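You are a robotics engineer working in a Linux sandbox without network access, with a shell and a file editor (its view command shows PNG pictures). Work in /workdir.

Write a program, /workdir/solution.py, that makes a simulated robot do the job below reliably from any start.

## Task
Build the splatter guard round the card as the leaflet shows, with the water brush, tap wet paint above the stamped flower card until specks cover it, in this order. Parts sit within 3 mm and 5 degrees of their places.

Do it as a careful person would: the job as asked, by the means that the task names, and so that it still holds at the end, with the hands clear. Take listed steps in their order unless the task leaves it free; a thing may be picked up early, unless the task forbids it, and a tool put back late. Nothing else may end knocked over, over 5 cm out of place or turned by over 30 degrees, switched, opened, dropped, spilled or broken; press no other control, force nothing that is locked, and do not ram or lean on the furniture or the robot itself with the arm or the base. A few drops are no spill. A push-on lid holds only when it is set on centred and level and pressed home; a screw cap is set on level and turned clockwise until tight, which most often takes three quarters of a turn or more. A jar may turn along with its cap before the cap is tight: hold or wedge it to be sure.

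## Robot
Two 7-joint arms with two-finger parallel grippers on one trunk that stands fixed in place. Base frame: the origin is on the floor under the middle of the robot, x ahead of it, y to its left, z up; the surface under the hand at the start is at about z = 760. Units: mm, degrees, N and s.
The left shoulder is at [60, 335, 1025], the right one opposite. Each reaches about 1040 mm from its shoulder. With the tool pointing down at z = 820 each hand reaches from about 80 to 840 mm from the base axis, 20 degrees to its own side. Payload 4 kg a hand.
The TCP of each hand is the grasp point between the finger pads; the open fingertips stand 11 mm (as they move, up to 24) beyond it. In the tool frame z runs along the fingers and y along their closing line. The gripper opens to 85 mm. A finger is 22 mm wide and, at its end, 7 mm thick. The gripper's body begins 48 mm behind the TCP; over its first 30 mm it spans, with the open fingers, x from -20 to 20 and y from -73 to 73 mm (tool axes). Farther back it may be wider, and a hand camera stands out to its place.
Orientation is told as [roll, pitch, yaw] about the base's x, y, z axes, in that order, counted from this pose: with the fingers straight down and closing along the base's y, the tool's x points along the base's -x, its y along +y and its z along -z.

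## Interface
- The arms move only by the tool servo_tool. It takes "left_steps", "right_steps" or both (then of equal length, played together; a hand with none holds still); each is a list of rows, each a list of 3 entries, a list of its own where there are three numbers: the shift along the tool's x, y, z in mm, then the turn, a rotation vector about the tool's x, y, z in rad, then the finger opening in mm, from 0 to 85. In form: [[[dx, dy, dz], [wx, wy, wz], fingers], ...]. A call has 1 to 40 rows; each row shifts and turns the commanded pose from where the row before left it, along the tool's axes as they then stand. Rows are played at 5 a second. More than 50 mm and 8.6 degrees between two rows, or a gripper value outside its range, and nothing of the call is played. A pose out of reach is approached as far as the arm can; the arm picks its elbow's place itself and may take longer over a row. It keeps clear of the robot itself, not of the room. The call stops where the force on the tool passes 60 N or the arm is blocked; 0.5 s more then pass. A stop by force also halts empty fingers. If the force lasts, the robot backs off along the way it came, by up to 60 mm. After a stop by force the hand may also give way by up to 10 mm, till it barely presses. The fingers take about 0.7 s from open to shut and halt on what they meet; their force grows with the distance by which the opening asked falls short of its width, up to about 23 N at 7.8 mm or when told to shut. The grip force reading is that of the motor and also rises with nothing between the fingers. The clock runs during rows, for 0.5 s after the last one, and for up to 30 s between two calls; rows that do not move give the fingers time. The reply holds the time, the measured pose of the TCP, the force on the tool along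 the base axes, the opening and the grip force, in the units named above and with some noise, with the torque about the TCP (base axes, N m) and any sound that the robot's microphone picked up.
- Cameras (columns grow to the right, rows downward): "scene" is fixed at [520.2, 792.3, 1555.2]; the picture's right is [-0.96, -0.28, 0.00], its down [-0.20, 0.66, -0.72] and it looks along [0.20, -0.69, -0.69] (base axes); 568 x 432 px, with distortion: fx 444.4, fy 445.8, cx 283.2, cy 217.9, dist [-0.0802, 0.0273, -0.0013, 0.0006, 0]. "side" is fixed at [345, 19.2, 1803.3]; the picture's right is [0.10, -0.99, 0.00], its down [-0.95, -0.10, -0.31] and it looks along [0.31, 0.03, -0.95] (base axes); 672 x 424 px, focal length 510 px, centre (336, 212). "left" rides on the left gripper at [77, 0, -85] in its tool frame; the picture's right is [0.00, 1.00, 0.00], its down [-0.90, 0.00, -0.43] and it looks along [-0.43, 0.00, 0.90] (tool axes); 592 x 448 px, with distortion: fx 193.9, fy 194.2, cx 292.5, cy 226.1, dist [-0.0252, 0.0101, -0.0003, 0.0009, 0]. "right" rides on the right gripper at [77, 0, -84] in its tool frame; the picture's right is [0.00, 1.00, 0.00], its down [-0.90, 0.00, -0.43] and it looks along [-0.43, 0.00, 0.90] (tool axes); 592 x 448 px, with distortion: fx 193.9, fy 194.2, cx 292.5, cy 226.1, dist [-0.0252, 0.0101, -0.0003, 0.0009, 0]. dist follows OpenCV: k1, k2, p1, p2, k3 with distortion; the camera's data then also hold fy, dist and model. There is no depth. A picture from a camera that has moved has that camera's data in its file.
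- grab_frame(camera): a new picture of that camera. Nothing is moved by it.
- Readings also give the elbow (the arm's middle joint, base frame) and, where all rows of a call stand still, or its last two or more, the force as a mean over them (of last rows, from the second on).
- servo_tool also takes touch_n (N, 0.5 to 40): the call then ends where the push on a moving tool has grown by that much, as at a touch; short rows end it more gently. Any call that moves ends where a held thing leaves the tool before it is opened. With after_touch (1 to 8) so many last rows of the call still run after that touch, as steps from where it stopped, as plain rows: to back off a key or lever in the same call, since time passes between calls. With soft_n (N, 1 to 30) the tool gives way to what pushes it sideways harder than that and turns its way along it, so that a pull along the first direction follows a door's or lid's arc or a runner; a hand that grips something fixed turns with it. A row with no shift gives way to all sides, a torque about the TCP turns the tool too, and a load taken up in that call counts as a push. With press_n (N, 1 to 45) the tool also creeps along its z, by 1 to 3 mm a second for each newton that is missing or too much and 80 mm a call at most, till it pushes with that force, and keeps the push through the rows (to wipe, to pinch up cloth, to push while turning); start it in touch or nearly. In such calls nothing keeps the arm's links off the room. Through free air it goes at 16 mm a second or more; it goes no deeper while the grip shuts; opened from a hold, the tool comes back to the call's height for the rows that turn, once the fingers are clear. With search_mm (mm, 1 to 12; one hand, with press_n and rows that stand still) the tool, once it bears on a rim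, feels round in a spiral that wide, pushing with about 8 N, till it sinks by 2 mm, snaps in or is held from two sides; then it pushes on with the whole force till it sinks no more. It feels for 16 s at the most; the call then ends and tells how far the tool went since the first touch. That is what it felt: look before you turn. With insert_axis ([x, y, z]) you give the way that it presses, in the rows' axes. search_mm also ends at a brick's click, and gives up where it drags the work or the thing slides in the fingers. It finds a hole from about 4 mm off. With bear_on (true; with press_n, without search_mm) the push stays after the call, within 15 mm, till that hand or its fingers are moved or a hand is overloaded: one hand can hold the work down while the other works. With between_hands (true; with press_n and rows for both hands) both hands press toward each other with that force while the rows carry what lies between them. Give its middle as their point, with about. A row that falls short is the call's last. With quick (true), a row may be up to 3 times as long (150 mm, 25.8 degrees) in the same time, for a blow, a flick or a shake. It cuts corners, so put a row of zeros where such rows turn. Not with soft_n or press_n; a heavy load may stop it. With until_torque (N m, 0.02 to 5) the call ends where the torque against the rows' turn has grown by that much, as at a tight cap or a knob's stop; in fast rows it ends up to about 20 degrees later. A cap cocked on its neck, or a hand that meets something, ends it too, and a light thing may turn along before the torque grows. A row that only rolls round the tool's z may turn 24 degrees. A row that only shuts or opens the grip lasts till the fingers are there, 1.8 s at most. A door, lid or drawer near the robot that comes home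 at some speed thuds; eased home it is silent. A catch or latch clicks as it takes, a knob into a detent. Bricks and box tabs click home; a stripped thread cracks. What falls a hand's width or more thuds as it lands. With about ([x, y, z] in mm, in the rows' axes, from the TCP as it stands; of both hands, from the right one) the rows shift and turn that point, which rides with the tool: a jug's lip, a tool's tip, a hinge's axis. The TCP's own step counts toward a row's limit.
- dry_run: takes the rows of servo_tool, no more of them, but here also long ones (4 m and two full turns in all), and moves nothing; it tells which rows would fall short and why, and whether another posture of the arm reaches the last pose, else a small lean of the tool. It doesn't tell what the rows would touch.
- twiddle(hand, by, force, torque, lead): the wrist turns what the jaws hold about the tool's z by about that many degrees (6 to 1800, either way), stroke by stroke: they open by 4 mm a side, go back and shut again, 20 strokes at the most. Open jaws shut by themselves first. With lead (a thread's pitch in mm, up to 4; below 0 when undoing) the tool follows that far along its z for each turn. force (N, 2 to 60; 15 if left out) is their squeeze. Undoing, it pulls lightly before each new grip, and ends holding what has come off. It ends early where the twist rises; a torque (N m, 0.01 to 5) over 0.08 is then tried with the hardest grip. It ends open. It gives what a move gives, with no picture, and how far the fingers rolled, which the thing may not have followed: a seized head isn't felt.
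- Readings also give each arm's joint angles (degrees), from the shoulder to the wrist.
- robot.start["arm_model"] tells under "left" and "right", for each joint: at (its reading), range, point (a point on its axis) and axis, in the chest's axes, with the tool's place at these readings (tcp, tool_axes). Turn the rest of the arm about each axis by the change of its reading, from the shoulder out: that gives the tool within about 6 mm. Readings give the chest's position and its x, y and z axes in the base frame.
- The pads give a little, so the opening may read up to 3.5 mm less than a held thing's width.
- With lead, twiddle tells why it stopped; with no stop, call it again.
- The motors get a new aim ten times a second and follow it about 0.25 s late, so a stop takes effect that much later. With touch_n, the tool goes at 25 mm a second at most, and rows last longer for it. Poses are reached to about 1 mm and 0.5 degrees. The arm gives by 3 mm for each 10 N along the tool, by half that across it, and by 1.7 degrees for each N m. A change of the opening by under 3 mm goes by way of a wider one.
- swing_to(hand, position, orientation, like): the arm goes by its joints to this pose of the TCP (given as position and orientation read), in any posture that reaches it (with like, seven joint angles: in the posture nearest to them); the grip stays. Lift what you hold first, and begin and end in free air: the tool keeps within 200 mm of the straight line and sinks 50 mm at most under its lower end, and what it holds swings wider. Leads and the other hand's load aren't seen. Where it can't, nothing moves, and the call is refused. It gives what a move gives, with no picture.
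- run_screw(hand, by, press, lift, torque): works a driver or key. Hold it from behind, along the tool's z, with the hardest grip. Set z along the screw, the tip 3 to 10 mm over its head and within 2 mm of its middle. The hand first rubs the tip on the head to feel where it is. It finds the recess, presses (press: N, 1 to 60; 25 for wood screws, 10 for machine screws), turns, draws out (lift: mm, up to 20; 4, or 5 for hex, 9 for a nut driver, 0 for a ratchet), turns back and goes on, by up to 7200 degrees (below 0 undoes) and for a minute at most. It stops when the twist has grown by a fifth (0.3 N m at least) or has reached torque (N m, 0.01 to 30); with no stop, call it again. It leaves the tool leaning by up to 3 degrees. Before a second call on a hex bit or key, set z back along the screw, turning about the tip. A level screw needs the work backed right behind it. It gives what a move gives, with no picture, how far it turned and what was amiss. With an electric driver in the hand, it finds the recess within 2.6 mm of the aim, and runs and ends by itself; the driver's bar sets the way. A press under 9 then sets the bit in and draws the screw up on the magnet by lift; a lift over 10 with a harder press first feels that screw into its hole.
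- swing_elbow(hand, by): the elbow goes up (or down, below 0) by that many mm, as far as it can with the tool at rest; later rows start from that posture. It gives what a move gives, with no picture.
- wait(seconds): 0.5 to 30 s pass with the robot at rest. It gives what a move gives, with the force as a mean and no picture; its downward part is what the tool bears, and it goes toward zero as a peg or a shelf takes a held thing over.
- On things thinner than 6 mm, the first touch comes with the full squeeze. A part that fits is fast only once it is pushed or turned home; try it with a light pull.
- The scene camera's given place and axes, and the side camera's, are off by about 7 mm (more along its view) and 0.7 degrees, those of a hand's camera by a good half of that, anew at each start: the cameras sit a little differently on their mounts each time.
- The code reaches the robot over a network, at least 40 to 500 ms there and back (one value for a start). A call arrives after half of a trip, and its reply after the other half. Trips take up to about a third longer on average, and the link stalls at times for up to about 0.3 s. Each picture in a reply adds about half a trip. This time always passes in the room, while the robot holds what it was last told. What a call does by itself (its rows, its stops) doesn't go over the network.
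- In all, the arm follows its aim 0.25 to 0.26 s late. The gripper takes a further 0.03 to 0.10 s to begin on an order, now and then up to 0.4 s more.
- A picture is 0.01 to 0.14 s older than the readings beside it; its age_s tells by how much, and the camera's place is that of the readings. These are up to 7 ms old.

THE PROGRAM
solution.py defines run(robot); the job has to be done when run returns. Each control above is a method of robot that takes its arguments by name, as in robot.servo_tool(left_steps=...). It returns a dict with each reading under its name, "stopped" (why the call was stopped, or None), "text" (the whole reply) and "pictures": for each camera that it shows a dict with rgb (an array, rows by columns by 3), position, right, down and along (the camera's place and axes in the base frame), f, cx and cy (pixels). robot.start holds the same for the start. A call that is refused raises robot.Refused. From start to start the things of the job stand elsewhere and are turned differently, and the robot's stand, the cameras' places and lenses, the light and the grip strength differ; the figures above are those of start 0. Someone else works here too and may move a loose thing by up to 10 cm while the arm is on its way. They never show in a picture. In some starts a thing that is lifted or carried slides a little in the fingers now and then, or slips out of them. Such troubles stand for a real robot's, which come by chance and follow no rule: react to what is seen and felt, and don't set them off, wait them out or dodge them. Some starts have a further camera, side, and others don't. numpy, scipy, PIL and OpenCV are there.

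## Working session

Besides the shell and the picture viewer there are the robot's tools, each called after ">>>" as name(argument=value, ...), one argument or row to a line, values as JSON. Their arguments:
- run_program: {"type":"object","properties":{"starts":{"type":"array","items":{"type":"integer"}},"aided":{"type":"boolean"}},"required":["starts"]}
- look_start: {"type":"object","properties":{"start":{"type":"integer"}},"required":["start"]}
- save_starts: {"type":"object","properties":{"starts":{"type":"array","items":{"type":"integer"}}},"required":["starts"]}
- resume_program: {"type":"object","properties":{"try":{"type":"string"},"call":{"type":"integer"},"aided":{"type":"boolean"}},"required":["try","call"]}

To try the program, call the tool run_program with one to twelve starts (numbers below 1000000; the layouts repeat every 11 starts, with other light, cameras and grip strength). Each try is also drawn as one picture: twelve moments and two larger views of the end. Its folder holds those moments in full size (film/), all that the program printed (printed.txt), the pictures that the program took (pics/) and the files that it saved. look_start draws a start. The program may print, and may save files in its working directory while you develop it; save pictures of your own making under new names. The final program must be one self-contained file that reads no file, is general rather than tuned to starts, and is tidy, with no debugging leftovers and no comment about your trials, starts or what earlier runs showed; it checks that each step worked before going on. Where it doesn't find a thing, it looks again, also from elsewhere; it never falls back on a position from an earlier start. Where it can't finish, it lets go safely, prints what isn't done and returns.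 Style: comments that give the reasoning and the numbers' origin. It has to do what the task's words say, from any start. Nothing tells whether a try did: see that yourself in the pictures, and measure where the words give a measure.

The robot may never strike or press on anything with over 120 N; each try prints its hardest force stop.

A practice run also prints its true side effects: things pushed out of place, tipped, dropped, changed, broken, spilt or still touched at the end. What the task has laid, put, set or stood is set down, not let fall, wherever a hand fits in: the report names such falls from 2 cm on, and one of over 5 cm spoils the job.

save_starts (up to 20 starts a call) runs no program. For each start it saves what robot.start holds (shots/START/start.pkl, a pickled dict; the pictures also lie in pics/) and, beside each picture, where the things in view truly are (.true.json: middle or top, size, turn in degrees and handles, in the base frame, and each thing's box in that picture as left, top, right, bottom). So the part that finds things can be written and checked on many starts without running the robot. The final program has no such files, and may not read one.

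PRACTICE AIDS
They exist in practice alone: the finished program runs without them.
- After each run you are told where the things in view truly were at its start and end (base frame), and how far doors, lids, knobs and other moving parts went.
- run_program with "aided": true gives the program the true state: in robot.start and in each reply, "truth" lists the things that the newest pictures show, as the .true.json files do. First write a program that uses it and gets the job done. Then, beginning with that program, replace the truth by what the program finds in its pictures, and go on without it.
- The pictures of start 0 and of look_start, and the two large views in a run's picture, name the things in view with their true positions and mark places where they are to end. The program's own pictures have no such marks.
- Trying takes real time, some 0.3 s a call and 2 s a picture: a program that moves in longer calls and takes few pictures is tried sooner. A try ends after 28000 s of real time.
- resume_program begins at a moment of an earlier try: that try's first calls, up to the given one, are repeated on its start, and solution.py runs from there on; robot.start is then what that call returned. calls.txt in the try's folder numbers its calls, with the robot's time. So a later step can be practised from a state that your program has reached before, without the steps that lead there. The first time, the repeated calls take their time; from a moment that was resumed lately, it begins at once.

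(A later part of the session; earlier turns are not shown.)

>>> run_program(
  starts=[224,225,226,227,228,229,230,231,232,233,234,235],
)

```text
start 224: the program ran to its end; ended at 924 s after 452 calls; force stops 0; side effects: none; picture: runs/080_start224/film.png
truly, at the start (base frame, mm): grooved post middle [552.0, -289.0, 801.0], turned -176.0 degrees; long guard panel middle [627.0, -41.0, 805.0], turned 0.0 degrees; grooved post middle [628.0, -324.0, 801.0], turned 136.0 degrees; long guard panel middle [627.0, -79.0, 805.0], turned 0.0 degrees; short guard panel middle [623.0, -117.0, 798.0], turned 0.0 degrees; wooden guard brace middle [622.0, -206.0, 774.0], turned 0.0 degrees; wooden tapping rod middle [622.0, -241.0, 786.0], turned -90.0 degrees; water brush middle [660.0, 66.0, 770.0], turned 90.0 degrees; stamped flower card middle [693.0, 228.0, 763.0], its own corners [[585.0, 272.0, 763.0], [586.0, 183.0, 763.0], [802.0, 185.0, 763.0], [801.0, 273.0, 763.0]], 100% lying open; water brush head middle [590.0, 66.0, 770.0], turned 90.0 degrees; small project board middle [623.0, -141.0, 773.0], turned -90.0 degrees
truly, at the end (base frame, mm): grooved post middle [826.0, 309.0, 808.0], turned -91.0 degrees; long guard panel middle [716.0, 309.0, 799.0], turned 0.0 degrees; grooved post middle [826.0, 149.0, 808.0], turned 179.0 degrees; long guard panel middle [716.0, 149.0, 799.0], turned 0.0 degrees; short guard panel middle [826.0, 229.0, 806.0], turned 90.0 degrees; wooden guard brace middle [827.0, 228.0, 842.0], turned 90.0 degrees; wooden tapping rod middle [647.0, 228.0, 823.0], turned 180.0 degrees; water brush middle [660.0, 65.0, 770.0], turned 90.0 degrees; stamped flower card middle [693.0, 228.0, 763.0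], its own corners [[585.0, 272.0, 763.0], [586.0, 183.0, 763.0], [802.0, 185.0, 763.0], [801.0, 274.0, 763.0]], 100% lying open; water brush head middle [590.0, 64.0, 770.0], turned 90.0 degrees; water brush tuft middle [559.0, 64.0, 770.0], turned to 0.0 degrees (shut 0.0, open 65.0); cutting mat middle [751.0, 300.0, 761.0], turned -90.0 degrees; rinse jar middle [850.0, -100.0, 801.0], turned -90.0 degrees; brush cover middle [906.0, 44.0, 771.0], turned 20.0 degrees; green guard rail middle [826.0, 229.0, 770.0], turned -90.0 degrees; small project board middle [623.0, -141.0, 773.0], turned -90.0 degrees
truly, parts that move: water brush tuft turns from 0 (shut) to 65 (open) degrees: 0 at the start, 0 to 0.3 on the way, 0 at the end
Done: finding the things.
Done: building the guard.
Done: spattering the card.
Done: the last check of the guard.

start 225: the program ran to its end; ended at 927 s after 509 calls; force stops 0; side effects: none; picture: runs/080_start225/film.png
truly, at the start (base frame, mm): grooved post middle [562.0, -167.0, 810.0], turned 177.0 degrees; long guard panel middle [591.0, -35.0, 805.0], turned 0.0 degrees; grooved post middle [663.0, -213.0, 796.0], turned -179.0 degrees; long guard panel middle [591.0, -73.0, 805.0], turned 0.0 degrees; short guard panel middle [587.0, -111.0, 798.0], turned 0.0 degrees; wooden guard brace middle [551.0, -308.0, 765.0], turned 176.0 degrees; wooden tapping rod middle [587.0, -235.0, 786.0], turned -90.0 degrees; water brush middle [610.0, 66.0, 770.0], turned 90.0 degrees; stamped flower card middle [643.0, 228.0, 763.0], its own corners [[535.0, 272.0, 763.0], [536.0, 183.0, 763.0], [752.0, 185.0, 763.0], [751.0, 273.0, 763.0]], 100% lying open; water brush head middle [540.0, 66.0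, 770.0], turned 90.0 degrees; small project board middle [587.0, -135.0, 773.0], turned -90.0 degrees; cutting mat middle [701.0, 300.0, 761.0], turned -90.0 degrees
truly, at the end (base frame, mm): grooved post middle [776.0, 309.0, 808.0], turned -90.0 degrees; long guard panel middle [663.0, 309.0, 799.0], turned 0.0 degrees; grooved post middle [776.0, 149.0, 808.0], turned -2.0 degrees; long guard panel middle [665.0, 149.0, 799.0], turned 0.0 degrees; short guard panel middle [776.0, 230.0, 806.0], turned 90.0 degrees; wooden guard brace middle [776.0, 229.0, 842.0], turned -90.0 degrees; wooden tapping rod middle [595.0, 226.0, 823.0], turned 1.0 degrees; water brush middle [616.0, 65.0, 770.0], turned 89.0 degrees; stamped flower card middle [643.0, 228.0, 763.0], its own corners [[535.0, 272.0, 763.0], [536.0, 183.0, 763.0], [752.0, 185.0, 763.0], [751.0, 274.0, 763.0]], 100% lying open; water brush head middle [546.0, 66.0, 770.0], turned 89.0 degrees; cutting mat middle [701.0, 300.0, 761.0], turned -90.0 degrees; rinse jar middle [800.0, -100.0, 801.0], turned -90.0 degrees; brush cover middle [856.0, 44.0, 771.0], turned 20.0 degrees; small project board middle [587.0, -135.0, 773.0], turned -90.0 degrees; green guard rail middle [776.0, 229.0, 770.0], turned -90.0 degrees; porcelain palette middle [620.0, 485.0, 771.0], turned -55.0 degrees
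truly, parts that move: water brush tuft turns from 0 (shut) to 65 (open) degrees: 0 at the start, -0.1 to 0.4 on the way, 0.4 at the end
Done: finding the things.
Done: building the guard.
Done: spattering the card.
Done: the last check of the guard.

start 226: the program ran to its end; ended at 851 s after 407 calls; force stops 0; side effects: none; picture: runs/080_start226/film.png
truly, at the start (base frame, mm): grooved post middle [547.0, -291.0, 801.0], turned -94.0 degrees; long guard panel middle [588.0, -38.0, 805.0], turned -1.0 degrees; grooved post middle [567.0, -150.0, 810.0], turned -134.0 degrees; long guard panel middle [587.0, -76.0, 805.0], turned -1.0 degrees; short guard panel middle [582.0, -114.0, 798.0], turned -1.0 degrees; wooden guard brace middle [580.0, -203.0, 774.0], turned -1.0 degrees; wooden tapping rod middle [580.0, -239.0, 786.0], turned -91.0 degrees; water brush middle [610.0, 66.0, 770.0], turned 90.0 degrees; stamped flower card middle [643.0, 228.0, 763.0], its own corners [[535.0, 272.0, 763.0], [536.0, 183.0, 763.0], [752.0, 185.0, 763.0], [751.0, 273.0, 763.0]], 100% lying open; water brush head middle [540.0, 66.0, 770.0], turned 90.0 degrees; small project board middle [582.0, -138.0, 773.0], turned -91.0 degrees; cutting mat middle [701.0, 300.0, 761.0], turned -90.0 degrees
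truly, at the end (base frame, mm): grooved post middle [778.0, 148.0, 808.0], turned 1.0 degrees; long guard panel middle [665.0, 307.0, 799.0], turned 1.0 degrees; grooved post middle [776.0, 309.0, 808.0], turned -90.0 degrees; long guard panel middle [667.0, 146.0, 799.0], turned 1.0 degrees; short guard panel middle [777.0, 229.0, 806.0], turned 91.0 degrees; wooden guard brace middle [777.0, 229.0, 842.0], turned 91.0 degrees; wooden tapping rod middle [596.0, 227.0, 823.0], turned -179.0 degrees; water brush middle [609.0, 65.0, 770.0], turned 90.0 degrees; stamped flower card middle [643.0, 228.0, 763.0], its own corners [[535.0, 272.0, 763.0], [536.0, 183.0, 763.0], [752.0, 185.0, 763.0], [751.0, 274.0, 763.0]], 100% lying open; water brush head middle [540.0, 65.0, 770.0], turned 90.0 degrees; cutting mat middle [701.0, 300.0, 761.0], turned -90.0 degrees; rinse jar middle [800.0, -100.0, 801.0], turned -90.0 degrees; brush cover middle [856.0, 44.0, 771.0], turned 20.0 degrees; small project board middle [582.0, -138.0, 773.0], turned -91.0 degrees; green guard rail middle [777.0, 229.0, 770.0], turned -89.0 degrees; porcelain palette middle [620.0, 485.0, 771.0], turned -55.0 degrees
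truly, parts that move: water brush tuft turns from 0 (shut) to 65 (open) degrees: 0 at the start, 0 to 0.4 on the way, 0.3 at the end
Done: finding the things.
Done: building the guard.
Done: spattering the card.
Done: the last check of the guard.

start 227: the program ran to its end; ended at 1099 s after 576 calls; force stops 0; side effects: none; picture: runs/080_start227/film.png
truly, at the start (base frame, mm): grooved post middle [561.0, -348.0, 801.0], turned -150.0 degrees; long guard panel middle [641.0, -85.0, 805.0], turned 0.0 degrees; grooved post middle [708.0, -336.0, 801.0], turned -3.0 degrees; long guard panel middle [641.0, -123.0, 805.0], turned 0.0 degrees; short guard panel middle [637.0, -161.0, 798.0], turned 0.0 degrees; wooden guard brace middle [637.0, -250.0, 774.0], turned 0.0 degrees; wooden tapping rod middle [637.0, -286.0, 786.0], turned -90.0 degrees; water brush middle [660.0, 16.0, 770.0], turned 90.0 degrees; stamped flower card middle [693.0, 178.0, 763.0], its own corners [[585.0, 222.0, 763.0], [586.0, 133.0, 763.0], [802.0, 135.0, 763.0], [801.0, 223.0, 763.0]], 100% lying open; water brush head middle [590.0, 16.0, 770.0], turned 90.0 degrees; small project board middle [637.0, -185.0, 773.0], turned -90.0 degrees; cutting mat middle [751.0, 250.0, 761.0], turned -90.0 degrees; green guard rail middle [826.0, 179.0, 770.0], turned -90.0 degrees; sponge middle [795.0, -425.0, 776.0]
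truly, at the end (base frame, mm): grooved post middle [824.0, 99.0, 808.0], turned -91.0 degrees; long guard panel middle [714.0, 261.0, 799.0], turned 0.0 degrees; grooved post middle [826.0, 259.0, 808.0], turned 178.0 degrees; long guard panel middle [713.0, 101.0, 799.0], turned -1.0 degrees; short guard panel middle [825.0, 179.0, 806.0], turned 90.0 degrees; wooden guard brace middle [825.0, 180.0, 842.0], turned 89.0 degrees; wooden tapping rod middle [645.0, 181.0, 823.0], turned 0.0 degrees; water brush middle [661.0, 16.0, 770.0], turned 90.0 degrees; stamped flower card middle [693.0, 178.0, 763.0], its own corners [[585.0, 222.0, 763.0], [586.0, 133.0, 763.0], [802.0, 135.0, 763.0], [801.0, 224.0, 763.0]], 100% lying open; water brush head middle [591.0, 16.0, 770.0], turned 90.0 degrees; water brush tuft middle [560.0, 16.0, 770.0], turned to 0.2 degrees (shut 0.0, open 65.0); cutting mat middle [751.0, 250.0, 761.0], turned -90.0 degrees; rinse jar middle [850.0, -150.0, 801.0], turned -90.0 degrees; brush cover middle [906.0, -6.0, 771.0], turned 20.0 degrees; small project board middle [637.0, -186.0, 773.0], turned -90.0 degrees; green guard rail middle [825.0, 179.0, 770.0], turned -91.0 degrees
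truly, parts that move: water brush tuft turns from 0 (shut) to 65 (open) degrees: 0 at the start, 0 to 0.2 on the way, 0.2 at the end; spare water brush tuft turns from 0 (shut) to 65 (open) degrees: 0 at the start, 0 to 0 on the way, 0 at the end
Done: finding the things.
Done: building the guard.
Done: spattering the card.
Done: the last check of the guard.

start 228: the program ran to its end; ended at 1179 s after 623 calls; force stops 0; side effects: none; picture: runs/080_start228/film.png
truly, at the start (base frame, mm): grooved post middle [520.0, -170.0, 795.0], turned 9.0 degrees; long guard panel middle [590.0, 1.0, 805.0], turned -2.0 degrees; grooved post middle [669.0, -153.0, 810.0], turned 10.0 degrees; long guard panel middle [589.0, -37.0, 805.0], turned -2.0 degrees; short guard panel middle [583.0, -75.0, 798.0], turned -2.0 degrees; wooden guard brace middle [536.0, -299.0, 765.0], turned -6.0 degrees; wooden tapping rod middle [579.0, -199.0, 786.0], turned -92.0 degrees; water brush middle [610.0, 116.0, 770.0], turned 90.0 degrees; stamped flower card middle [643.0, 278.0, 763.0], its own corners [[535.0, 322.0, 763.0], [536.0, 233.0, 763.0], [752.0, 235.0, 763.0], [751.0, 323.0, 763.0]], 100% lying open; water brush head middle [540.0, 116.0, 770.0], turned 90.0 degrees; small project board middle [582.0, -99.0, 773.0], turned -92.0 degrees; cutting mat middle [701.0, 350.0, 761.0], turned -90.0 degrees; sponge middle [745.0, -325.0, 776.0]; green guard rail middle [776.0, 279.0, 770.0], turned -90.0 degrees; paper towel middle [775.0, -180.0, 760.0], its own corners [[721.0, -119.0, 760.0], [710.0, -229.0, 760.0], [829.0, -241.0, 760.0], [840.0, -132.0, 760.0]], 100% lying open; porcelain palette middle [620.0, 535.0, 771.0], turned -55.0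 degrees
truly, at the end (base frame, mm): grooved post middle [776.0, 199.0, 808.0], turned 0.0 degrees; long guard panel middle [664.0, 359.0, 799.0], turned 0.0 degrees; grooved post middle [776.0, 359.0, 808.0], turned -1.0 degrees; long guard panel middle [664.0, 199.0, 799.0], turned 0.0 degrees; short guard panel middle [776.0, 279.0, 806.0], turned 90.0 degrees; wooden guard brace middle [776.0, 279.0, 842.0], turned 90.0 degrees; wooden tapping rod middle [596.0, 279.0, 823.0], turned 0.0 degrees; water brush middle [610.0, 113.0, 770.0], turned 90.0 degrees; stamped flower card middle [639.0, 280.0, 763.0], its own corners [[532.0, 325.0, 763.0], [531.0, 237.0, 763.0], [747.0, 234.0, 763.0], [748.0, 323.0, 763.0]], 100% lying open; water brush head middle [540.0, 113.0, 770.0], turned 90.0 degrees; cutting mat middle [701.0, 350.0, 761.0], turned -90.0 degrees; rinse jar middle [800.0, -50.0, 801.0], turned -90.0 degrees; brush cover middle [856.0, 94.0, 771.0], turned 20.0 degrees; green guard rail middle [776.0, 279.0, 770.0], turned -90.0 degrees; small project board middle [582.0, -98.0, 773.0], turned -92.0 degrees; porcelain palette middle [620.0, 535.0, 771.0], turned -55.0 degrees
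truly, parts that move: water brush tuft turns from 0 (shut) to 65 (open) degrees: 0 at the start, -0.1 to 0.3 on the way, 0.2 at the end; heat tool switch slides from 0 (shut) to 8 (open) mm: 0 at the start, 0 to 0 on the way, 0 at the end
Done: finding the things.
Mishap: the post left the left hand.
Mishap: the short panel left the right hand.
Mishap: the brace left the right hand.
Done: building the guard.
Done: spattering the card.
Done: the last check of the guard.

start 229: the program ran to its end; ended at 1152 s after 554 calls; force stops 0; side effects: none; picture: runs/080_start229/film.png
truly, at the start (base frame, mm): grooved post middle [622.0, -355.0, 801.0], turned -130.0 degrees; long guard panel middle [586.0, -103.0, 805.0], turned 0.0 degrees; grooved post middle [558.0, -364.0, 801.0], turned -77.0 degrees; long guard panel middle [586.0, -141.0, 805.0], turned 0.0 degrees; short guard panel middle [582.0, -179.0, 798.0], turned 0.0 degrees; wooden guard brace middle [583.0, -268.0, 774.0], turned 0.0 degrees; wooden tapping rod middle [583.0, -303.0, 786.0], turned -90.0 degrees; water brush middle [610.0, 16.0, 770.0], turned 90.0 degrees; stamped flower card middle [643.0, 178.0, 763.0], its own corners [[535.0, 222.0, 763.0], [536.0, 133.0, 763.0], [752.0, 135.0, 763.0], [751.0, 223.0, 763.0]], 100% lying open; small project board middle [582.0, -203.0, 773.0], turned -90.0 degrees; water brush head middle [540.0, 16.0, 770.0], turned 90.0 degrees; sponge middle [745.0, -425.0, 776.0]; paper towel middle [775.0, -280.0, 760.0], its own corners [[721.0, -219.0, 760.0], [710.0, -329.0, 760.0], [829.0, -341.0, 760.0], [840.0, -232.0, 760.0]], 100% lying open; cutting mat middle [701.0, 250.0, 761.0], turned -90.0 degrees
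truly, at the end (base frame, mm): grooved post middle [776.0, 259.0, 808.0], turned 1.0 degrees; long guard panel middle [665.0, 259.0, 799.0], turned 0.0 degrees; grooved post middle [776.0, 99.0, 808.0], turned 0.0 degrees; long guard panel middle [665.0, 98.0, 799.0], turned 0.0 degrees; short guard panel middle [776.0, 179.0, 806.0], turned 90.0 degrees; wooden guard brace middle [776.0, 179.0, 842.0], turned 90.0 degrees; wooden tapping rod middle [596.0, 176.0, 823.0], turned 0.0 degrees; water brush middle [610.0, 16.0, 770.0], turned -90.0 degrees; stamped flower card middle [643.0, 178.0, 763.0], its own corners [[535.0, 222.0, 763.0], [536.0, 133.0, 763.0], [752.0, 135.0, 763.0], [751.0, 224.0, 763.0]], 100% lying open; water brush head middle [540.0, 16.0, 770.0], turned -90.0 degrees; water brush tuft middle [508.0, 16.0, 770.0], turned to 0.0 degrees (shut 0.0, open 65.0); cutting mat middle [701.0, 250.0, 761.0], turned -90.0 degrees; rinse jar middle [800.0, -150.0, 801.0], turned -90.0 degrees; brush cover middle [856.0, -6.0, 771.0], turned 20.0 degrees; green guard rail middle [776.0, 179.0, 770.0], turned -90.0 degrees; small project board middle [582.0, -204.0, 773.0], turned -90.0 degrees
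truly, parts that move: water brush tuft turns from 0 (shut) to 65 (open) degrees: 0 at the start, -0.3 to 0.4 on the way, 0 at the end; black lamp head turns from 0 (shut) to 35 (open) degrees: -0 at the start, -0 to -0 on the way, -0 at the end; white lamp head turns from 0 (shut) to 35 (open) degrees: -0 at the start, -0 to -0 on the way, -0 at the end
Done: finding the things.
Done: building the guard.
Mishap: the brush left the left hand.
Done: spattering the card.
Done: the last check of the guard.

start 230: the program ran to its end; ended at 864 s after 459 calls; force stops 0; side effects: none; picture: runs/080_start230/film.png
truly, at the start (base frame, mm): grooved post middle [500.0, -215.0, 799.0], turned -10.0 degrees; long guard panel middle [591.0, -35.0, 805.0], turned 0.0 degrees; grooved post middle [657.0, -153.0, 812.0], turned -90.0 degrees; long guard panel middle [591.0, -73.0, 805.0], turned 0.0 degrees; short guard panel middle [587.0, -111.0, 798.0], turned 0.0 degrees; wooden guard brace middle [583.0, -355.0, 765.0], turned -42.0 degrees; wooden tapping rod middle [587.0, -235.0, 786.0], turned -89.0 degrees; water brush middle [610.0, 66.0, 770.0], turned 90.0 degrees; stamped flower card middle [643.0, 229.0, 763.0], its own corners [[535.0, 272.0, 763.0], [536.0, 183.0, 763.0], [752.0, 185.0, 763.0], [751.0, 274.0, 763.0]], 100% lying open; water brush head middle [540.0, 66.0, 770.0], turned 90.0 degrees; small project board middle [587.0, -135.0, 773.0], turned -90.0 degrees; sponge middle [745.0, -375.0, 776.0]; paper towel middle [775.0, -230.0, 760.0], its own corners [[721.0, -169.0, 760.0], [710.0, -278.0, 760.0], [829.0, -291.0, 760.0], [840.0, -182.0, 760.0]], 100% lying open; cutting mat middle [701.0, 300.0, 761.0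], turned -90.0 degrees; rinse jar middle [800.0, -100.0, 801.0], turned -90.0 degrees; green guard rail middle [776.0, 229.0, 770.0], turned -90.0 degrees
truly, at the end (base frame, mm): grooved post middle [776.0, 149.0, 808.0], turned 90.0 degrees; long guard panel middle [666.0, 309.0, 799.0], turned 0.0 degrees; grooved post middle [776.0, 309.0, 808.0], turned 0.0 degrees; long guard panel middle [666.0, 149.0, 799.0], turned 0.0 degrees; short guard panel middle [776.0, 229.0, 806.0], turned 90.0 degrees; wooden guard brace middle [776.0, 229.0, 842.0], turned 90.0 degrees; wooden tapping rod middle [596.0, 228.0, 823.0], turned 0.0 degrees; water brush middle [609.0, 65.0, 770.0], turned 90.0 degrees; stamped flower card middle [643.0, 229.0, 763.0], its own corners [[535.0, 272.0, 763.0], [536.0, 183.0, 763.0], [752.0, 185.0, 763.0], [751.0, 274.0, 763.0]], 100% lying open; water brush head middle [539.0, 65.0, 770.0], turned 90.0 degrees; water brush tuft middle [507.0, 65.0, 770.0], turned to 0.2 degrees (shut 0.0, open 65.0); cutting mat middle [701.0, 300.0, 761.0], turned -90.0 degrees; rinse jar middle [800.0, -100.0, 801.0], turned -90.0 degrees; brush cover middle [856.0, 44.0, 771.0], turned 20.0 degrees; small project board middle [587.0, -135.0, 773.0], turned -90.0 degrees; green guard rail middle [776.0, 229.0, 770.0], turned -90.0 degrees
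truly, parts that move: water brush tuft turns from 0 (shut) to 65 (open) degrees: 0 at the start, -0.1 to 0.3 on the way, 0.2 at the end; white lamp head turns from 0 (shut) to 35 (open) degrees: -0 at the start, -0 to -0 on the way, -0 at the end
Done: finding the things.
Done: building the guard.
Done: spattering the card.
Done: the last check of the guard.

start 231: the program ran to its end; ended at 50 s after 44 calls; force stops 0; side effects: none; picture: runs/080_start231/film.png
truly, at the start (base frame, mm): grooved post middle [617.0, -103.0, 812.0], turned -90.0 degrees; long guard panel middle [691.0, 15.0, 805.0], turned 0.0 degrees; grooved post middle [618.0, -248.0, 801.0], turned -38.0 degrees; long guard panel middle [691.0, -23.0, 805.0], turned 0.0 degrees; short guard panel middle [687.0, -61.0, 798.0], turned 0.0 degrees; wooden guard brace middle [687.0, -150.0, 774.0], turned 0.0 degrees; wooden tapping rod middle [687.0, -186.0, 786.0], turned -90.0 degrees; water brush middle [710.0, 116.0, 770.0], turned 90.0 degrees; stamped flower card middle [743.0, 278.0, 763.0], its own corners [[635.0, 322.0, 763.0], [636.0, 233.0, 763.0], [852.0, 235.0, 763.0], [851.0, 323.0, 763.0]], 100% lying open; water brush head middle [640.0, 116.0, 770.0], turned 90.0 degrees; small project board middle [687.0, -85.0, 773.0], turned -90.0 degrees
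truly, at the end (base frame, mm): grooved post middle [617.0, -103.0, 812.0], turned -90.0 degrees; long guard panel middle [691.0, 15.0, 805.0], turned 0.0 degrees; grooved post middle [618.0, -248.0, 801.0], turned -38.0 degrees; long guard panel middle [691.0, -23.0, 805.0], turned 0.0 degrees; short guard panel middle [687.0, -61.0, 798.0], turned 0.0 degrees; wooden guard brace middle [687.0, -150.0, 774.0], turned 0.0 degrees; wooden tapping rod middle [687.0, -186.0, 786.0], turned -90.0 degrees; water brush middle [710.0, 116.0, 770.0], turned 90.0 degrees; stamped flower card middle [743.0, 278.0, 763.0], its own corners [[635.0, 322.0, 763.0], [636.0, 233.0, 763.0], [852.0, 235.0, 763.0], [851.0, 323.0, 763.0]], 100% lying open; small project board middle [687.0, -85.0, 773.0], turned -90.0 degrees; sponge middle [845.0, -325.0, 776.0]; paper towel middle [875.0, -180.0, 760.0], its own corners [[821.0, -119.0, 760.0], [810.0, -229.0, 760.0], [929.0, -241.0, 760.0], [940.0, -132.0, 760.0]], 100% lying open; water brush head middle [640.0, 116.0, 770.0], turned 90.0 degrees; rinse jar middle [900.0, -50.0, 801.0], turned -90.0 degrees; water jug middle [990.0, -310.0, 832.0], turned -30.0 degrees
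Giving up: the hand cameras could not be calibrated. Not done: finding the things, building the guard, spattering the card, the last check of the guard.

start 232: the program ran to its end; ended at 991 s after 530 calls; force stops 0; side effects: none; picture: runs/080_start232/film.png
truly, at the start (base frame, mm): grooved post middle [741.0, -101.0, 774.0], turned -85.0 degrees; long guard panel middle [596.0, 8.0, 805.0], turned 0.0 degrees; grooved post middle [607.0, -244.0, 801.0], turned 145.0 degrees; long guard panel middle [595.0, -30.0, 805.0], turned 0.0 degrees; short guard panel middle [591.0, -68.0, 798.0], turned 0.0 degrees; wooden guard brace middle [591.0, -158.0, 774.0], turned 0.0 degrees; wooden tapping rod middle [591.0, -193.0, 786.0], turned -90.0 degrees; water brush middle [610.0, 116.0, 770.0], turned 90.0 degrees; stamped flower card middle [643.0, 278.0, 763.0], its own corners [[535.0, 322.0, 763.0], [536.0, 233.0, 763.0], [752.0, 235.0, 763.0], [751.0, 323.0, 763.0]], 100% lying open; small project board middle [591.0, -92.0, 773.0], turned -90.0 degrees; water brush head middle [540.0, 116.0, 770.0], turned 90.0 degrees; sponge middle [745.0, -325.0, 776.0]; cutting mat middle [701.0, 350.0, 761.0], turned -90.0 degrees; paper towel middle [775.0, -180.0, 760.0], its own corners [[721.0, -119.0, 760.0], [710.0, -229.0, 760.0], [829.0, -241.0, 760.0], [840.0, -132.0, 760.0]], 100% lying open; green guard rail middle [776.0, 279.0, 770.0], turned -90.0 degrees; rinse jar middle [800.0, -50.0, 801.0], turned -90.0 degrees
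truly, at the end (base frame, mm): grooved post middle [776.0, 358.0, 808.0], turned -90.0 degrees; long guard panel middle [665.0, 359.0, 799.0], turned 0.0 degrees; grooved post middle [776.0, 198.0, 808.0], turned -180.0 degrees; long guard panel middle [664.0, 198.0, 799.0], turned 0.0 degrees; short guard panel middle [776.0, 279.0, 806.0], turned 90.0 degrees; wooden guard brace middle [775.0, 279.0, 842.0], turned 90.0 degrees; wooden tapping rod middle [595.0, 278.0, 823.0], turned 0.0 degrees; water brush middle [609.0, 117.0, 770.0], turned 90.0 degrees; stamped flower card middle [643.0, 278.0, 763.0], its own corners [[535.0, 322.0, 763.0], [536.0, 233.0, 763.0], [752.0, 235.0, 763.0], [751.0, 324.0, 763.0]], 100% lying open; water brush head middle [539.0, 117.0, 770.0], turned 90.0 degrees; water brush tuft middle [507.0, 116.0, 770.0], turned to 0.2 degrees (shut 0.0, open 65.0); cutting mat middle [701.0, 350.0, 761.0], turned -90.0 degrees; rinse jar middle [800.0, -50.0, 801.0], turned -90.0 degrees; brush cover middle [856.0, 94.0, 771.0], turned 20.0 degrees; small project board middle [591.0, -93.0, 773.0], turned -90.0 degrees; green guard rail middle [776.0, 279.0, 770.0], turned -90.0 degrees
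truly, parts that move: water brush tuft turns from 0 (shut) to 65 (open) degrees: 0 at the start, -0.1 to 0.3 on the way, 0.2 at the end
Done: finding the things.
Done: building the guard.
Done: spattering the card.
Done: the last check of the guard.

start 233: the program ran to its end; ended at 915 s after 491 calls; force stops 0; side effects: none; picture: runs/080_start233/film.png
truly, at the start (base frame, mm): grooved post middle [470.0, -250.0, 778.0], turned 117.0 degrees; long guard panel middle [625.0, -93.0, 805.0], turned -1.0 degrees; grooved post middle [603.0, -244.0, 783.0], turned -79.0 degrees; long guard panel middle [625.0, -131.0, 805.0], turned -1.0 degrees; short guard panel middle [620.0, -169.0, 798.0], turned -1.0 degrees; wooden guard brace middle [618.0, -405.0, 765.0], turned 169.0 degrees; wooden tapping rod middle [619.0, -293.0, 786.0], turned -91.0 degrees; water brush middle [660.0, 16.0, 770.0], turned 90.0 degrees; stamped flower card middle [693.0, 178.0, 763.0], its own corners [[585.0, 222.0, 763.0], [586.0, 133.0, 763.0], [802.0, 135.0, 763.0], [801.0, 223.0, 763.0]], 100% lying open; water brush head middle [590.0, 16.0, 770.0], turned 90.0 degrees; small project board middle [620.0, -193.0, 773.0], turned -91.0 degrees
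truly, at the end (base frame, mm): grooved post middle [826.0, 98.0, 808.0], turned -179.0 degrees; long guard panel middle [715.0, 259.0, 799.0], turned 0.0 degrees; grooved post middle [826.0, 259.0, 808.0], turned 180.0 degrees; long guard panel middle [715.0, 99.0, 799.0], turned 0.0 degrees; short guard panel middle [826.0, 179.0, 806.0], turned 90.0 degrees; wooden guard brace middle [826.0, 179.0, 842.0], turned -90.0 degrees; wooden tapping rod middle [646.0, 176.0, 823.0], turned 0.0 degrees; water brush middle [666.0, 16.0, 770.0], turned 90.0 degrees; stamped flower card middle [693.0, 178.0, 763.0], its own corners [[585.0, 222.0, 763.0], [586.0, 133.0, 763.0], [802.0, 135.0, 763.0], [801.0, 223.0, 763.0]], 100% lying open; water brush head middle [596.0, 16.0, 770.0], turned 89.0 degrees; cutting mat middle [751.0, 250.0, 761.0], turned -90.0 degrees; rinse jar middle [850.0, -150.0, 801.0], turned -90.0 degrees; brush cover middle [906.0, -6.0, 771.0], turned 20.0 degrees; green guard rail middle [826.0, 179.0, 770.0], turned -90.0 degrees; small project board middle [620.0, -193.0, 773.0], turned -91.0 degrees; porcelain palette middle [670.0, 435.0, 771.0], turned -55.0 degrees
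truly, parts that move: water brush tuft turns from 0 (shut) to 65 (open) degrees: 0 at the start, -0.1 to 0.4 on the way, 0.3 at the end; heat tool switch slides from 0 (shut) to 8 (open) mm: 0 at the start, 0 to 0 on the way, 0 at the end
Done: finding the things.
Done: building the guard.
Done: spattering the card.
Done: the last check of the guard.

start 234: the program ran to its end; ended at 983 s after 490 calls; force stops 0; side effects: none; picture: runs/080_start234/film.png
truly, at the start (base frame, mm): grooved post middle [653.0, -344.0, 801.0], turned 88.0 degrees; long guard panel middle [591.0, -85.0, 805.0], turned 0.0 degrees; grooved post middle [608.0, -352.0, 801.0], turned -80.0 degrees; long guard panel middle [591.0, -123.0, 805.0], turned 0.0 degrees; short guard panel middle [587.0, -161.0, 798.0], turned 0.0 degrees; wooden guard brace middle [587.0, -250.0, 774.0], turned 0.0 degrees; wooden tapping rod middle [587.0, -286.0, 786.0], turned -90.0 degrees; water brush middle [610.0, 16.0, 770.0], turned 90.0 degrees; stamped flower card middle [643.0, 178.0, 763.0], its own corners [[535.0, 222.0, 763.0], [536.0, 133.0, 763.0], [752.0, 135.0, 763.0], [751.0, 223.0, 763.0]], 100% lying open; water brush head middle [540.0, 16.0, 770.0], turned 90.0 degrees; small project board middle [587.0, -185.0, 773.0], turned -90.0 degrees; black lamp head middle [905.0, -58.0, 1188.0], turned to -0.0 degrees (shut 0.0, open 35.0); cutting mat middle [701.0, 250.0, 761.0], turned -90.0 degrees; green guard rail middle [776.0, 179.0, 770.0], turned -90.0 degrees; rinse jar middle [800.0, -150.0, 801.0], turned -90.0 degrees; brush cover middle [856.0, -6.0, 771.0], turned 20.0 degrees
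truly, at the end (base frame, mm): grooved post middle [776.0, 259.0, 808.0], turned -90.0 degrees; long guard panel middle [665.0, 259.0, 799.0], turned 0.0 degrees; grooved post middle [776.0, 99.0, 808.0], turned 0.0 degrees; long guard panel middle [665.0, 99.0, 799.0], turned 0.0 degrees; short guard panel middle [776.0, 179.0, 806.0], turned 90.0 degrees; wooden guard brace middle [776.0, 178.0, 842.0], turned 90.0 degrees; wooden tapping rod middle [596.0, 179.0, 823.0], turned -180.0 degrees; water brush middle [609.0, 15.0, 770.0], turned 90.0 degrees; stamped flower card middle [643.0, 178.0, 763.0], its own corners [[535.0, 222.0, 763.0], [536.0, 133.0, 763.0], [752.0, 135.0, 763.0], [751.0, 224.0, 763.0]], 100% lying open; water brush head middle [539.0, 15.0, 770.0], turned 90.0 degrees; water brush tuft middle [508.0, 15.0, 770.0], turned to 0.2 degrees (shut 0.0, open 65.0); cutting mat middle [701.0, 250.0, 761.0], turned -90.0 degrees; rinse jar middle [800.0, -150.0, 801.0], turned -90.0 degrees; brush cover middle [856.0, -6.0, 771.0], turned 20.0 degrees; small project board middle [587.0, -186.0, 773.0], turned -90.0 degrees; green guard rail middle [776.0, 179.0, 770.0], turned -90.0 degrees
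truly, parts that move: black lamp head turns from 0 (shut) to 35 (open) degrees: -0 at the start, -0 to -0 on the way, -0 at the end; water brush tuft turns from 0 (shut) to 65 (open) degrees: 0 at the start, 0 to 0.3 on the way, 0.2 at the end; spare water brush tuft turns from 0 (shut) to 65 (open) degrees: 0 at the start, 0 to 0 on the way, 0 at the end; white lamp head turns from 0 (shut) to 35 (open) degrees: -0 at the start, -0 to -0 on the way, -0 at the end
Done: finding the things.
Done: building the guard.
Done: spattering the card.
Done: the last check of the guard.

start 235: the program ran to its end; ended at 905 s after 440 calls; force stops 0; side effects: none; picture: runs/080_start235/film.png
truly, at the start (base frame, mm): grooved post middle [552.0, -289.0, 801.0], turned -176.0 degrees; long guard panel middle [627.0, -41.0, 805.0], turned 0.0 degrees; grooved post middle [628.0, -324.0, 801.0], turned 136.0 degrees; long guard panel middle [627.0, -79.0, 805.0], turned 0.0 degrees; short guard panel middle [623.0, -117.0, 798.0], turned 0.0 degrees; wooden guard brace middle [622.0, -206.0, 774.0], turned 0.0 degrees; wooden tapping rod middle [622.0, -241.0, 786.0], turned -90.0 degrees; water brush middle [660.0, 66.0, 770.0], turned 90.0 degrees; stamped flower card middle [693.0, 229.0, 763.0], its own corners [[585.0, 272.0, 763.0], [586.0, 183.0, 763.0], [802.0, 185.0, 763.0], [801.0, 274.0, 763.0]], 100% lying open; water brush head middle [590.0, 66.0, 770.0], turned 90.0 degrees; small project board middle [623.0, -141.0, 773.0], turned -90.0 degrees
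truly, at the end (base frame, mm): grooved post middle [825.0, 309.0, 808.0], turned -90.0 degrees; long guard panel middle [715.0, 309.0, 799.0], turned 0.0 degrees; grooved post middle [826.0, 149.0, 808.0], turned -180.0 degrees; long guard panel middle [715.0, 149.0, 799.0], turned 0.0 degrees; short guard panel middle [825.0, 228.0, 806.0], turned 90.0 degrees; wooden guard brace middle [826.0, 228.0, 842.0], turned 90.0 degrees; wooden tapping rod middle [647.0, 230.0, 823.0], turned -180.0 degrees; water brush middle [659.0, 64.0, 770.0], turned 90.0 degrees; stamped flower card middle [693.0, 229.0, 763.0], its own corners [[585.0, 272.0, 763.0], [586.0, 183.0, 763.0], [802.0, 185.0, 763.0], [801.0, 274.0, 763.0]], 100% lying open; water brush head middle [589.0, 64.0, 770.0], turned 90.0 degrees; cutting mat middle [751.0, 300.0, 761.0], turned -90.0 degrees; rinse jar middle [850.0, -100.0, 801.0], turned -90.0 degrees; brush cover middle [906.0, 44.0, 771.0], turned 20.0 degrees; small project board middle [623.0, -141.0, 773.0], turned -90.0 degrees; green guard rail middle [826.0, 229.0, 770.0], turned -90.0 degrees; porcelain palette middle [670.0, 485.0, 771.0], turned -55.0 degrees
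truly, parts that move: water brush tuft turns from 0 (shut) to 65 (open) degrees: 0 at the start, 0 to 0.3 on the way, -0 at the end
Done: finding the things.
Done: building the guard.
Done: spattering the card.
Done: the last check of the guard.
```

```bash
cd /workdir; grep "^cal" runs/080_start*/log.txt | cut -c1-120; for s in 225 229 233; do echo "## $s"; awk '/===== bar/{p=1} /===== load 0/{p=0} p' runs/080_start$s/log.txt | grep -v "pic \|SAVED\|refit [^r]" | cut -c1-130 | head -44; done
```

```text
runs/080_start224/log.txt:cal [(313, 0.18254844529326547), (144, 0.33712042046529517)]
runs/080_start225/log.txt:cal [(282, 0.23407852014092442), (162, 0.18969008580606989)]
runs/080_start226/log.txt:cal [(273, 0.2394195983629791), (167, 0.2574016645776269)]
runs/080_start227/log.txt:cal [(295, 0.20473595832161545), (125, 0.2586208439386517)]
runs/080_start228/log.txt:cal [(290, 0.20535845446382228), (120, 0.23922142627487292)]
runs/080_start229/log.txt:cal [(299, 0.177724672704989), (114, 0.25075799145742916)]
runs/080_start230/log.txt:cal [(284, 0.19676442892505808), (151, 0.23007181430171741)]
runs/080_start231/log.txt:cal [(4, 0.28409654762910697), (0, inf)]
runs/080_start231/log.txt:cal [(7, 0.2604854471376881), (0, inf)]
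runs/080_start232/log.txt:cal [(282, 0.17384798473982943), (141, 0.19160483504976197)]
runs/080_start233/log.txt:cal [(302, 0.29641759339185986), (155, 0.28695689765708726)]
runs/080_start234/log.txt:cal [(286, 0.21914857782352065), (141, 0.24974050375327755)]
runs/080_start235/log.txt:cal [(273, 0.24343821245934613), (155, 0.23395229910875462)]
## 225
===== bar
plan rod 0.52 [('[-8.2  0.  16.3] rpy[180.  20. 180.]', 26)]
#213 t404.1  R14 [452.4, -478.8, 999.3] F[-1.1, -0.2, -0.4] w85.3 q[-17, 12, 9, 104, -8, 56, 89] e1435   
#214 t408.9  L18 [558.3, -226.3, 853.1] F[-0.2, 0.0, 0.5] w26.6 q[45, 60, -21, 52, 36, 57, 109] e1238   
  refit rod [-0.11 -0.07 -0.04  0.    0.    0.11] 0.91 rival []
#216 t410.3  L2 [564.6, -228.6, 840.8] F[0.7, 0.1, 0.6] w26.6   
#217 t413.1  L11 [578.7, -233.4, 802.6] F[-0.7, -0.3, -0.4] w26.6 {'touch_n': 8.0}  
#218 t414.3  L2 [578.6, -233.4, 802.8] F[0.1, 1.0, 0.6] w10.2   
#219 t416.1  L6 [578.8, -233.6, 846.7] F[0.7, -0.1, 0.0] w10.2   
#220 t420.2  L17 [597.8, 218.3, 890.2] F[-0.4, -0.4, 0.0] w10.2 q[20, 45, -3, 71, 21, 72, 60] e1324   
#221 t423.9  R15 [648.6, 10.7, 958.2] F[0.4, 0.4, 0.4] w85.3 q[-10, 51, -29, 96, -89, 39, 143] e1294   
  guard [-0.26  0.98 -0.13  0.   -0.02 -0.13] 0.76
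  right sees [ 0.57 -0.34 -0.26] 0.75
  drift [-0.2   0.34 -0.11  0.   -0.02 -0.14]
  refit rod [ 1.07 -0.07 -1.43 -0.   -0.17 -0.08] 0.85 rival []
#224 t426.6  L6 [595.3, 221.9, 862.5] F[-0.6, -0.1, 0.3] w10.2   
#225 t429.1  L10 [595.6, 221.6, 849.9] F[-0.5, -0.6, 0.8] w10.2 {'touch_n': 4.0}  
  peck 0 0 [-0.09  0.76 -8.63]
#226 t430.3  L3 [595.5, 221.6, 844.4] F[0.6, 0.1, -0.2] w10.2 {'touch_n': 5.0}  
  down [-0.22  0.76  3.87]
  guard [-1.1  -0.69 -0.14 -0.   -0.02  0.74] 0.65
  right sees [-0.38  1.09  0.64] 0.69
  drift [-0.53  0.19 -0.12  0.   -0.02  0.44]
  refit rod [ 0.09 -0.06 -0.25  0.   -0.13 -0.01] 0.89 rival []
  lined up [0.12 3.45 3.6 ]
#229 t432.6  L4 [595.1, 217.9, 841.2] F[0.5, 1.0, 0.7] w10.2   
  lined up [-0.48 -0.24  0.4 ]
#230 t435.4  L9 [597.3, 201.4, 888.6] F[0.0, 0.4, -0.2] w26.0 q[21, 46, -3, 70, 21, 74, 58] e1316   
  guard [-0.19  0.66 -0.16 -0.   -0.02 -0.39] 0.79
  right sees [ 0.25 -0.09 -0.16] 0.81
  drift [-0.39  0.32 -0.13 -0.   -0.02 -0.09]
  refit rod [-1.62  0.09 -0.71 -0.03  0.26  0.97] 0.79 rival [(array([-3.03,  0.07, -0.71, -0.18, -0.06,  0.96]), 0.89)]
  sits bar [-1.62  0.09 -0.71 -0.03  0.26  0.97] 0.79 TRUE 
#233 t440.3  L16 [551.1, 231.1, 918.6] F[0.6, -0.6, 1.1] w85.1 q[30, 20, 18, 119, 5, 13, -19] e1424   
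#234 t441.9  R5 [660.7, 52.2, 916.5] F[0.0, -0.3, -0.6] w85.3   
  guard [-0.74  0.56 -0.17 -0.   -0.02 -0.49] 0.78
  right sees [ 1.09 -0.34  0.24] 0.78
  drift [-0.33  0.34 -0.14 -0.   -0.02 -0.21]
  sits left post [-0.36 -0.71  0.79  0.61  0.67 -0.45] 0.51 TRUE 
  sits right post [ 0.45  0.23  0.36  0.07  0.07 -0.14] 0.73 TRUE 
  sits back [-0.   -0.11  0.21 -0.01 -0.03  0.08] 0.97 TRUE 
  sits left side [-1.88 -1.    1.06  0.56 -0.    0.37] 0.85 TRUE 
  sits right side [ 0.29 -0.75  0.23  0.02  0.21  0.52] 0.86 TRUE 
  sits top [ 0.1  -0.33 -0.38 -0.06  0.16 -0.23] 0.98 TRUE 
## 229
===== bar
plan rod 1.16 [('[-15.4   0.   15.5] rpy[180.  40. 180.]', 26)]
#195 t425.4  R13 [449.7, -480.0, 999.4] F[0.0, -0.1, -0.3] w85.3 q[-29, 12, -6, 103, -3, 56, 85] e1436   
#196 t430.4  L18 [531.3, -300.9, 843.8] F[-0.1, -0.1, -0.2] w26.3 q[58, 68, -26, 46, 70, 64, 83] e1185   
  refit rod [ 0.27 -0.48 -0.01 -0.    0.02 -0.07] 0.84 rival []
#198 t432.1  L2 [542.8, -300.7, 832.5] F[-0.3, -0.6, -0.7] w26.3   
#199 t434.8  L10 [567.9, -302.7, 801.7] F[-0.1, 0.1, -0.4] w26.3 {'touch_n': 8.0}  
#200 t436.4  L2 [568.6, -303.8, 802.4] F[1.4, 0.9, 1.9] w10.0   
#201 t438.4  L6 [567.8, -303.1, 844.1] F[-0.1, 0.2, 0.8] w10.0   
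#202 t443.6  L21 [596.3, 162.9, 889.6] F[0.0, 0.8, 0.0] w10.0 q[26, 60, -21, 53, 47, 98, 43] e1236   
  guard [ 0.05 -1.45 -0.08  0.   -0.01  0.45] 0.73
  right sees [0. 0. 0.] 0.0
  drift [ 0.22 -0.85 -0.06  0.   -0.01 -0.07]
  refit rod [-1.01 -0.14 -1.51  0.    0.38  0.1 ] 0.66 rival [(array([-0.6 , -0.37, -1.62, -0.01, -0.01,  0.01]), 0.73)]
#205 t446.7  L6 [596.2, 163.7, 859.0] F[0.0, 0.2, -0.1] w10.0   
#206 t449.0  L8 [596.4, 163.6, 852.0] F[0.4, 0.4, -0.3] w10.0 {'touch_n': 4.0}  
  peck 0 0 [ 0.61  0.37 -5.1 ]
#207 t450.5  L4 [596.6, 163.5, 842.8] F[-0.4, -1.2, 0.0] w10.0 {'touch_n': 5.0}  
  down [0.81 0.27 3.7 ]
  guard [ 0.98 -0.59 -0.05  0.   -0.01  0.38] 0.59
  right sees [0. 0. 0.] 0.0
  drift [ 0.33 -0.81 -0.06  0.   -0.01 -0.01]
  refit rod [ 0.5  -0.08 -0.46 -0.   -0.26 -0.02] 0.79 rival []
  lined up [0.77 0.95 3.24]
#210 t453.0  L3 [596.1, 162.5, 841.1] F[1.0, 0.0, 0.5] w10.0   
  lined up [ 0.29 -0.2   1.41]
#211 t455.7  L9 [595.7, 130.6, 879.2] F[0.5, -0.1, 0.2] w26.1 q[30, 64, -20, 47, 46, 101, 43] e1213   
  guard [ 0.33  0.19 -0.07  0.   -0.01  0.38] 0.73
  right sees [0. 0. 0.] 0.0
  drift [ 0.33 -0.66 -0.06  0.   -0.01  0.05]
  refit rod [ 0.51 -0.22 -0.63  0.01 -0.4  -0.15] 0.84 rival []
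  sits bar [ 0.51 -0.22 -0.63  0.01 -0.4  -0.15] 0.84 TRUE 
#214 t461.2  L17 [550.6, 178.3, 919.8] F[0.4, 0.3, -0.1] w85.0 q[20, 22, -5, 115, 42, 21, -62] e1418   
#215 t465.0  R15 [660.4, 1.3, 917.7] F[-0.6, 0.8, 0.2] w85.3 q[-24, 68, -56, 93, -65, 18, 138] e1188   
  guard [-0.44 -0.76 -0.07  0.   -0.01  0.26] 0.77
  right sees [ 0.44 -0.17  0.22] 0.7
  drift [ 0.17 -0.72 -0.06  0.   -0.01  0.12]
  sits left post [ 0.39 -0.45  0.28  0.08 -0.18 -0.04] 0.42 TRUE 
  sits right post [ 0.01  0.01 -0.11 -0.06  0.06  0.43] 0.68 TRUE 
  sits back [-0.    0.14  0.18  0.02 -0.16 -0.43] 0.98 TRUE 
  sits left side [ 1.14  0.86  0.38  0.44 -0.42 -0.71] 0.84 TRUE 
  sits right side [ 0.14  0.75 -0.77 -0.07 -0.33 -0.45] 0.81 TRUE 
  sits top [ 0.43 -0.42 -0.47 -0.34 -0.01  0.09] 0.97 TRUE 
  refit rod [ 0.17 -0.53  0.29 -0.    0.5  -0.4 ] 0.89 rival []
## 233
===== bar
plan rod 1.82 [('[-15.4   5.3  14.5] rpy[-154.6   37.2 -164. ]', 26)]
#204 t403.9  R14 [450.4, -479.8, 1001.1] F[-0.6, -1.0, 0.2] w85.2 q[-42, 13, -22, 103, 2, 56, 80] e1431   cpu1.0
#205 t408.9  L19 [568.4, -276.4, 841.0] F[-0.3, -0.7, -0.5] w26.1 q[66, 59, 12, 64, 37, 30, 85] e1240   
  refit rod [ 0.9  -0.08 -0.05  0.    0.01  0.01] 0.78 rival []
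#207 t410.2  L2 [578.9, -280.1, 829.3] F[-0.1, -0.1, 0.3] w26.1   
#208 t413.0  L11 [604.4, -288.9, 800.7] F[0.6, 0.4, -0.5] w26.1 {'touch_n': 8.0}  
#209 t414.3  L2 [604.3, -288.9, 800.5] F[0.6, 0.1, 0.2] w10.0   
#210 t416.1  L6 [603.7, -289.1, 841.6] F[0.0, -0.1, -0.1] w10.0   
#211 t421.1  L21 [645.7, 162.6, 890.6] F[-0.7, 0.6, -0.5] w10.0 q[36, 66, 17, 37, 20, 97, 62] e1191   
  guard [ 0.73 -0.01 -0.16  0.01 -0.01  0.16] 0.77
  right sees [0. 0. 0.] 0.0
  drift [-0.09 -0.78 -0.14  0.01 -0.01  0.03]
  refit rod [ 0.12  0.02 -0.07 -0.    0.35 -0.06] 0.7 rival []
#214 t423.8  L7 [645.7, 162.2, 859.2] F[-0.4, -0.1, -0.6] w10.0   
#215 t426.2  L9 [645.8, 162.3, 850.7] F[0.5, 0.1, -0.9] w10.0 {'touch_n': 4.0}  
  peck 0 0 [-0.03 -0.26 -5.5 ]
#216 t427.5  L4 [645.7, 162.2, 841.6] F[-0.1, 0.3, -0.7] w10.0 {'touch_n': 5.0}  
  down [-0.13 -0.36  3.4 ]
  guard [ 0.87  0.07 -0.12  0.01 -0.01  0.07] 0.68
  right sees [0. 0. 0.] 0.0
  drift [ 0.05 -0.65 -0.13  0.01 -0.01  0.03]
  refit rod [-0.02  0.   -0.23 -0.    0.19 -0.06] 0.68 rival []
  lined up [-0.28 -0.48  3.16]
#219 t429.5  L3 [645.7, 162.2, 841.0] F[0.0, -0.4, -0.8] w10.0   
  lined up [-0.28 -0.48  2.56]
#220 t430.7  L3 [645.9, 162.4, 839.9] F[-0.2, 0.2, -0.2] w10.0   
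  lined up [-0.08 -0.28  1.46]
#221 t433.2  L9 [645.9, 130.3, 877.5] F[0.2, 0.4, 0.5] w25.8 q[37, 72, 17, 26, 19, 104, 61] e1154   
  guard [ 0.51  0.1  -0.13  0.01 -0.01  0.17] 0.77
  right sees [0. 0. 0.] 0.0
  drift [ 0.12 -0.54 -0.13  0.01 -0.01  0.05]
  refit rod [ 0.1   0.29 -0.67 -0.02 -0.17  0.06] 0.87 rival []
  sits bar [ 0.1   0.29 -0.67 -0.02 -0.17  0.06] 0.87 TRUE 
#224 t438.3  L17 [601.0, 178.4, 920.0] F[-0.3, 0.5, 0.3] w85.2 q[41, 28, 27, 108, -8, 19, -12] e1392   
#225 t442.1  R16 [709.2, 1.9, 918.2] F[-0.2, 0.5, -1.0] w85.2 q[-23, 74, -62, 82, -30, 19, 106] e1148   
  guard [-0.55 -1.11 -0.14  0.01 -0.01 -0.05] 0.8
  right sees [0.93 0.45 0.04] 0.74
  drift [ 0.06 -0.64 -0.14  0.01 -0.01  0.02]
  sits left post [ 0.99  0.2   0.29  0.21  0.47 -0.29] 0.39 TRUE 
  sits right post [ 0.26  0.38  0.12 -0.04  0.39  1.17] 0.78 TRUE 
  sits back [-0.    0.17  0.2   0.03 -0.15 -0.29] 1.0 TRUE 
  sits left side [ 0.33  0.5   0.73  0.48 -0.02 -0.04] 0.84 TRUE 
  sits right side [-0.09  0.86 -0.23  0.03  0.2  -0.34] 0.82 TRUE 
```

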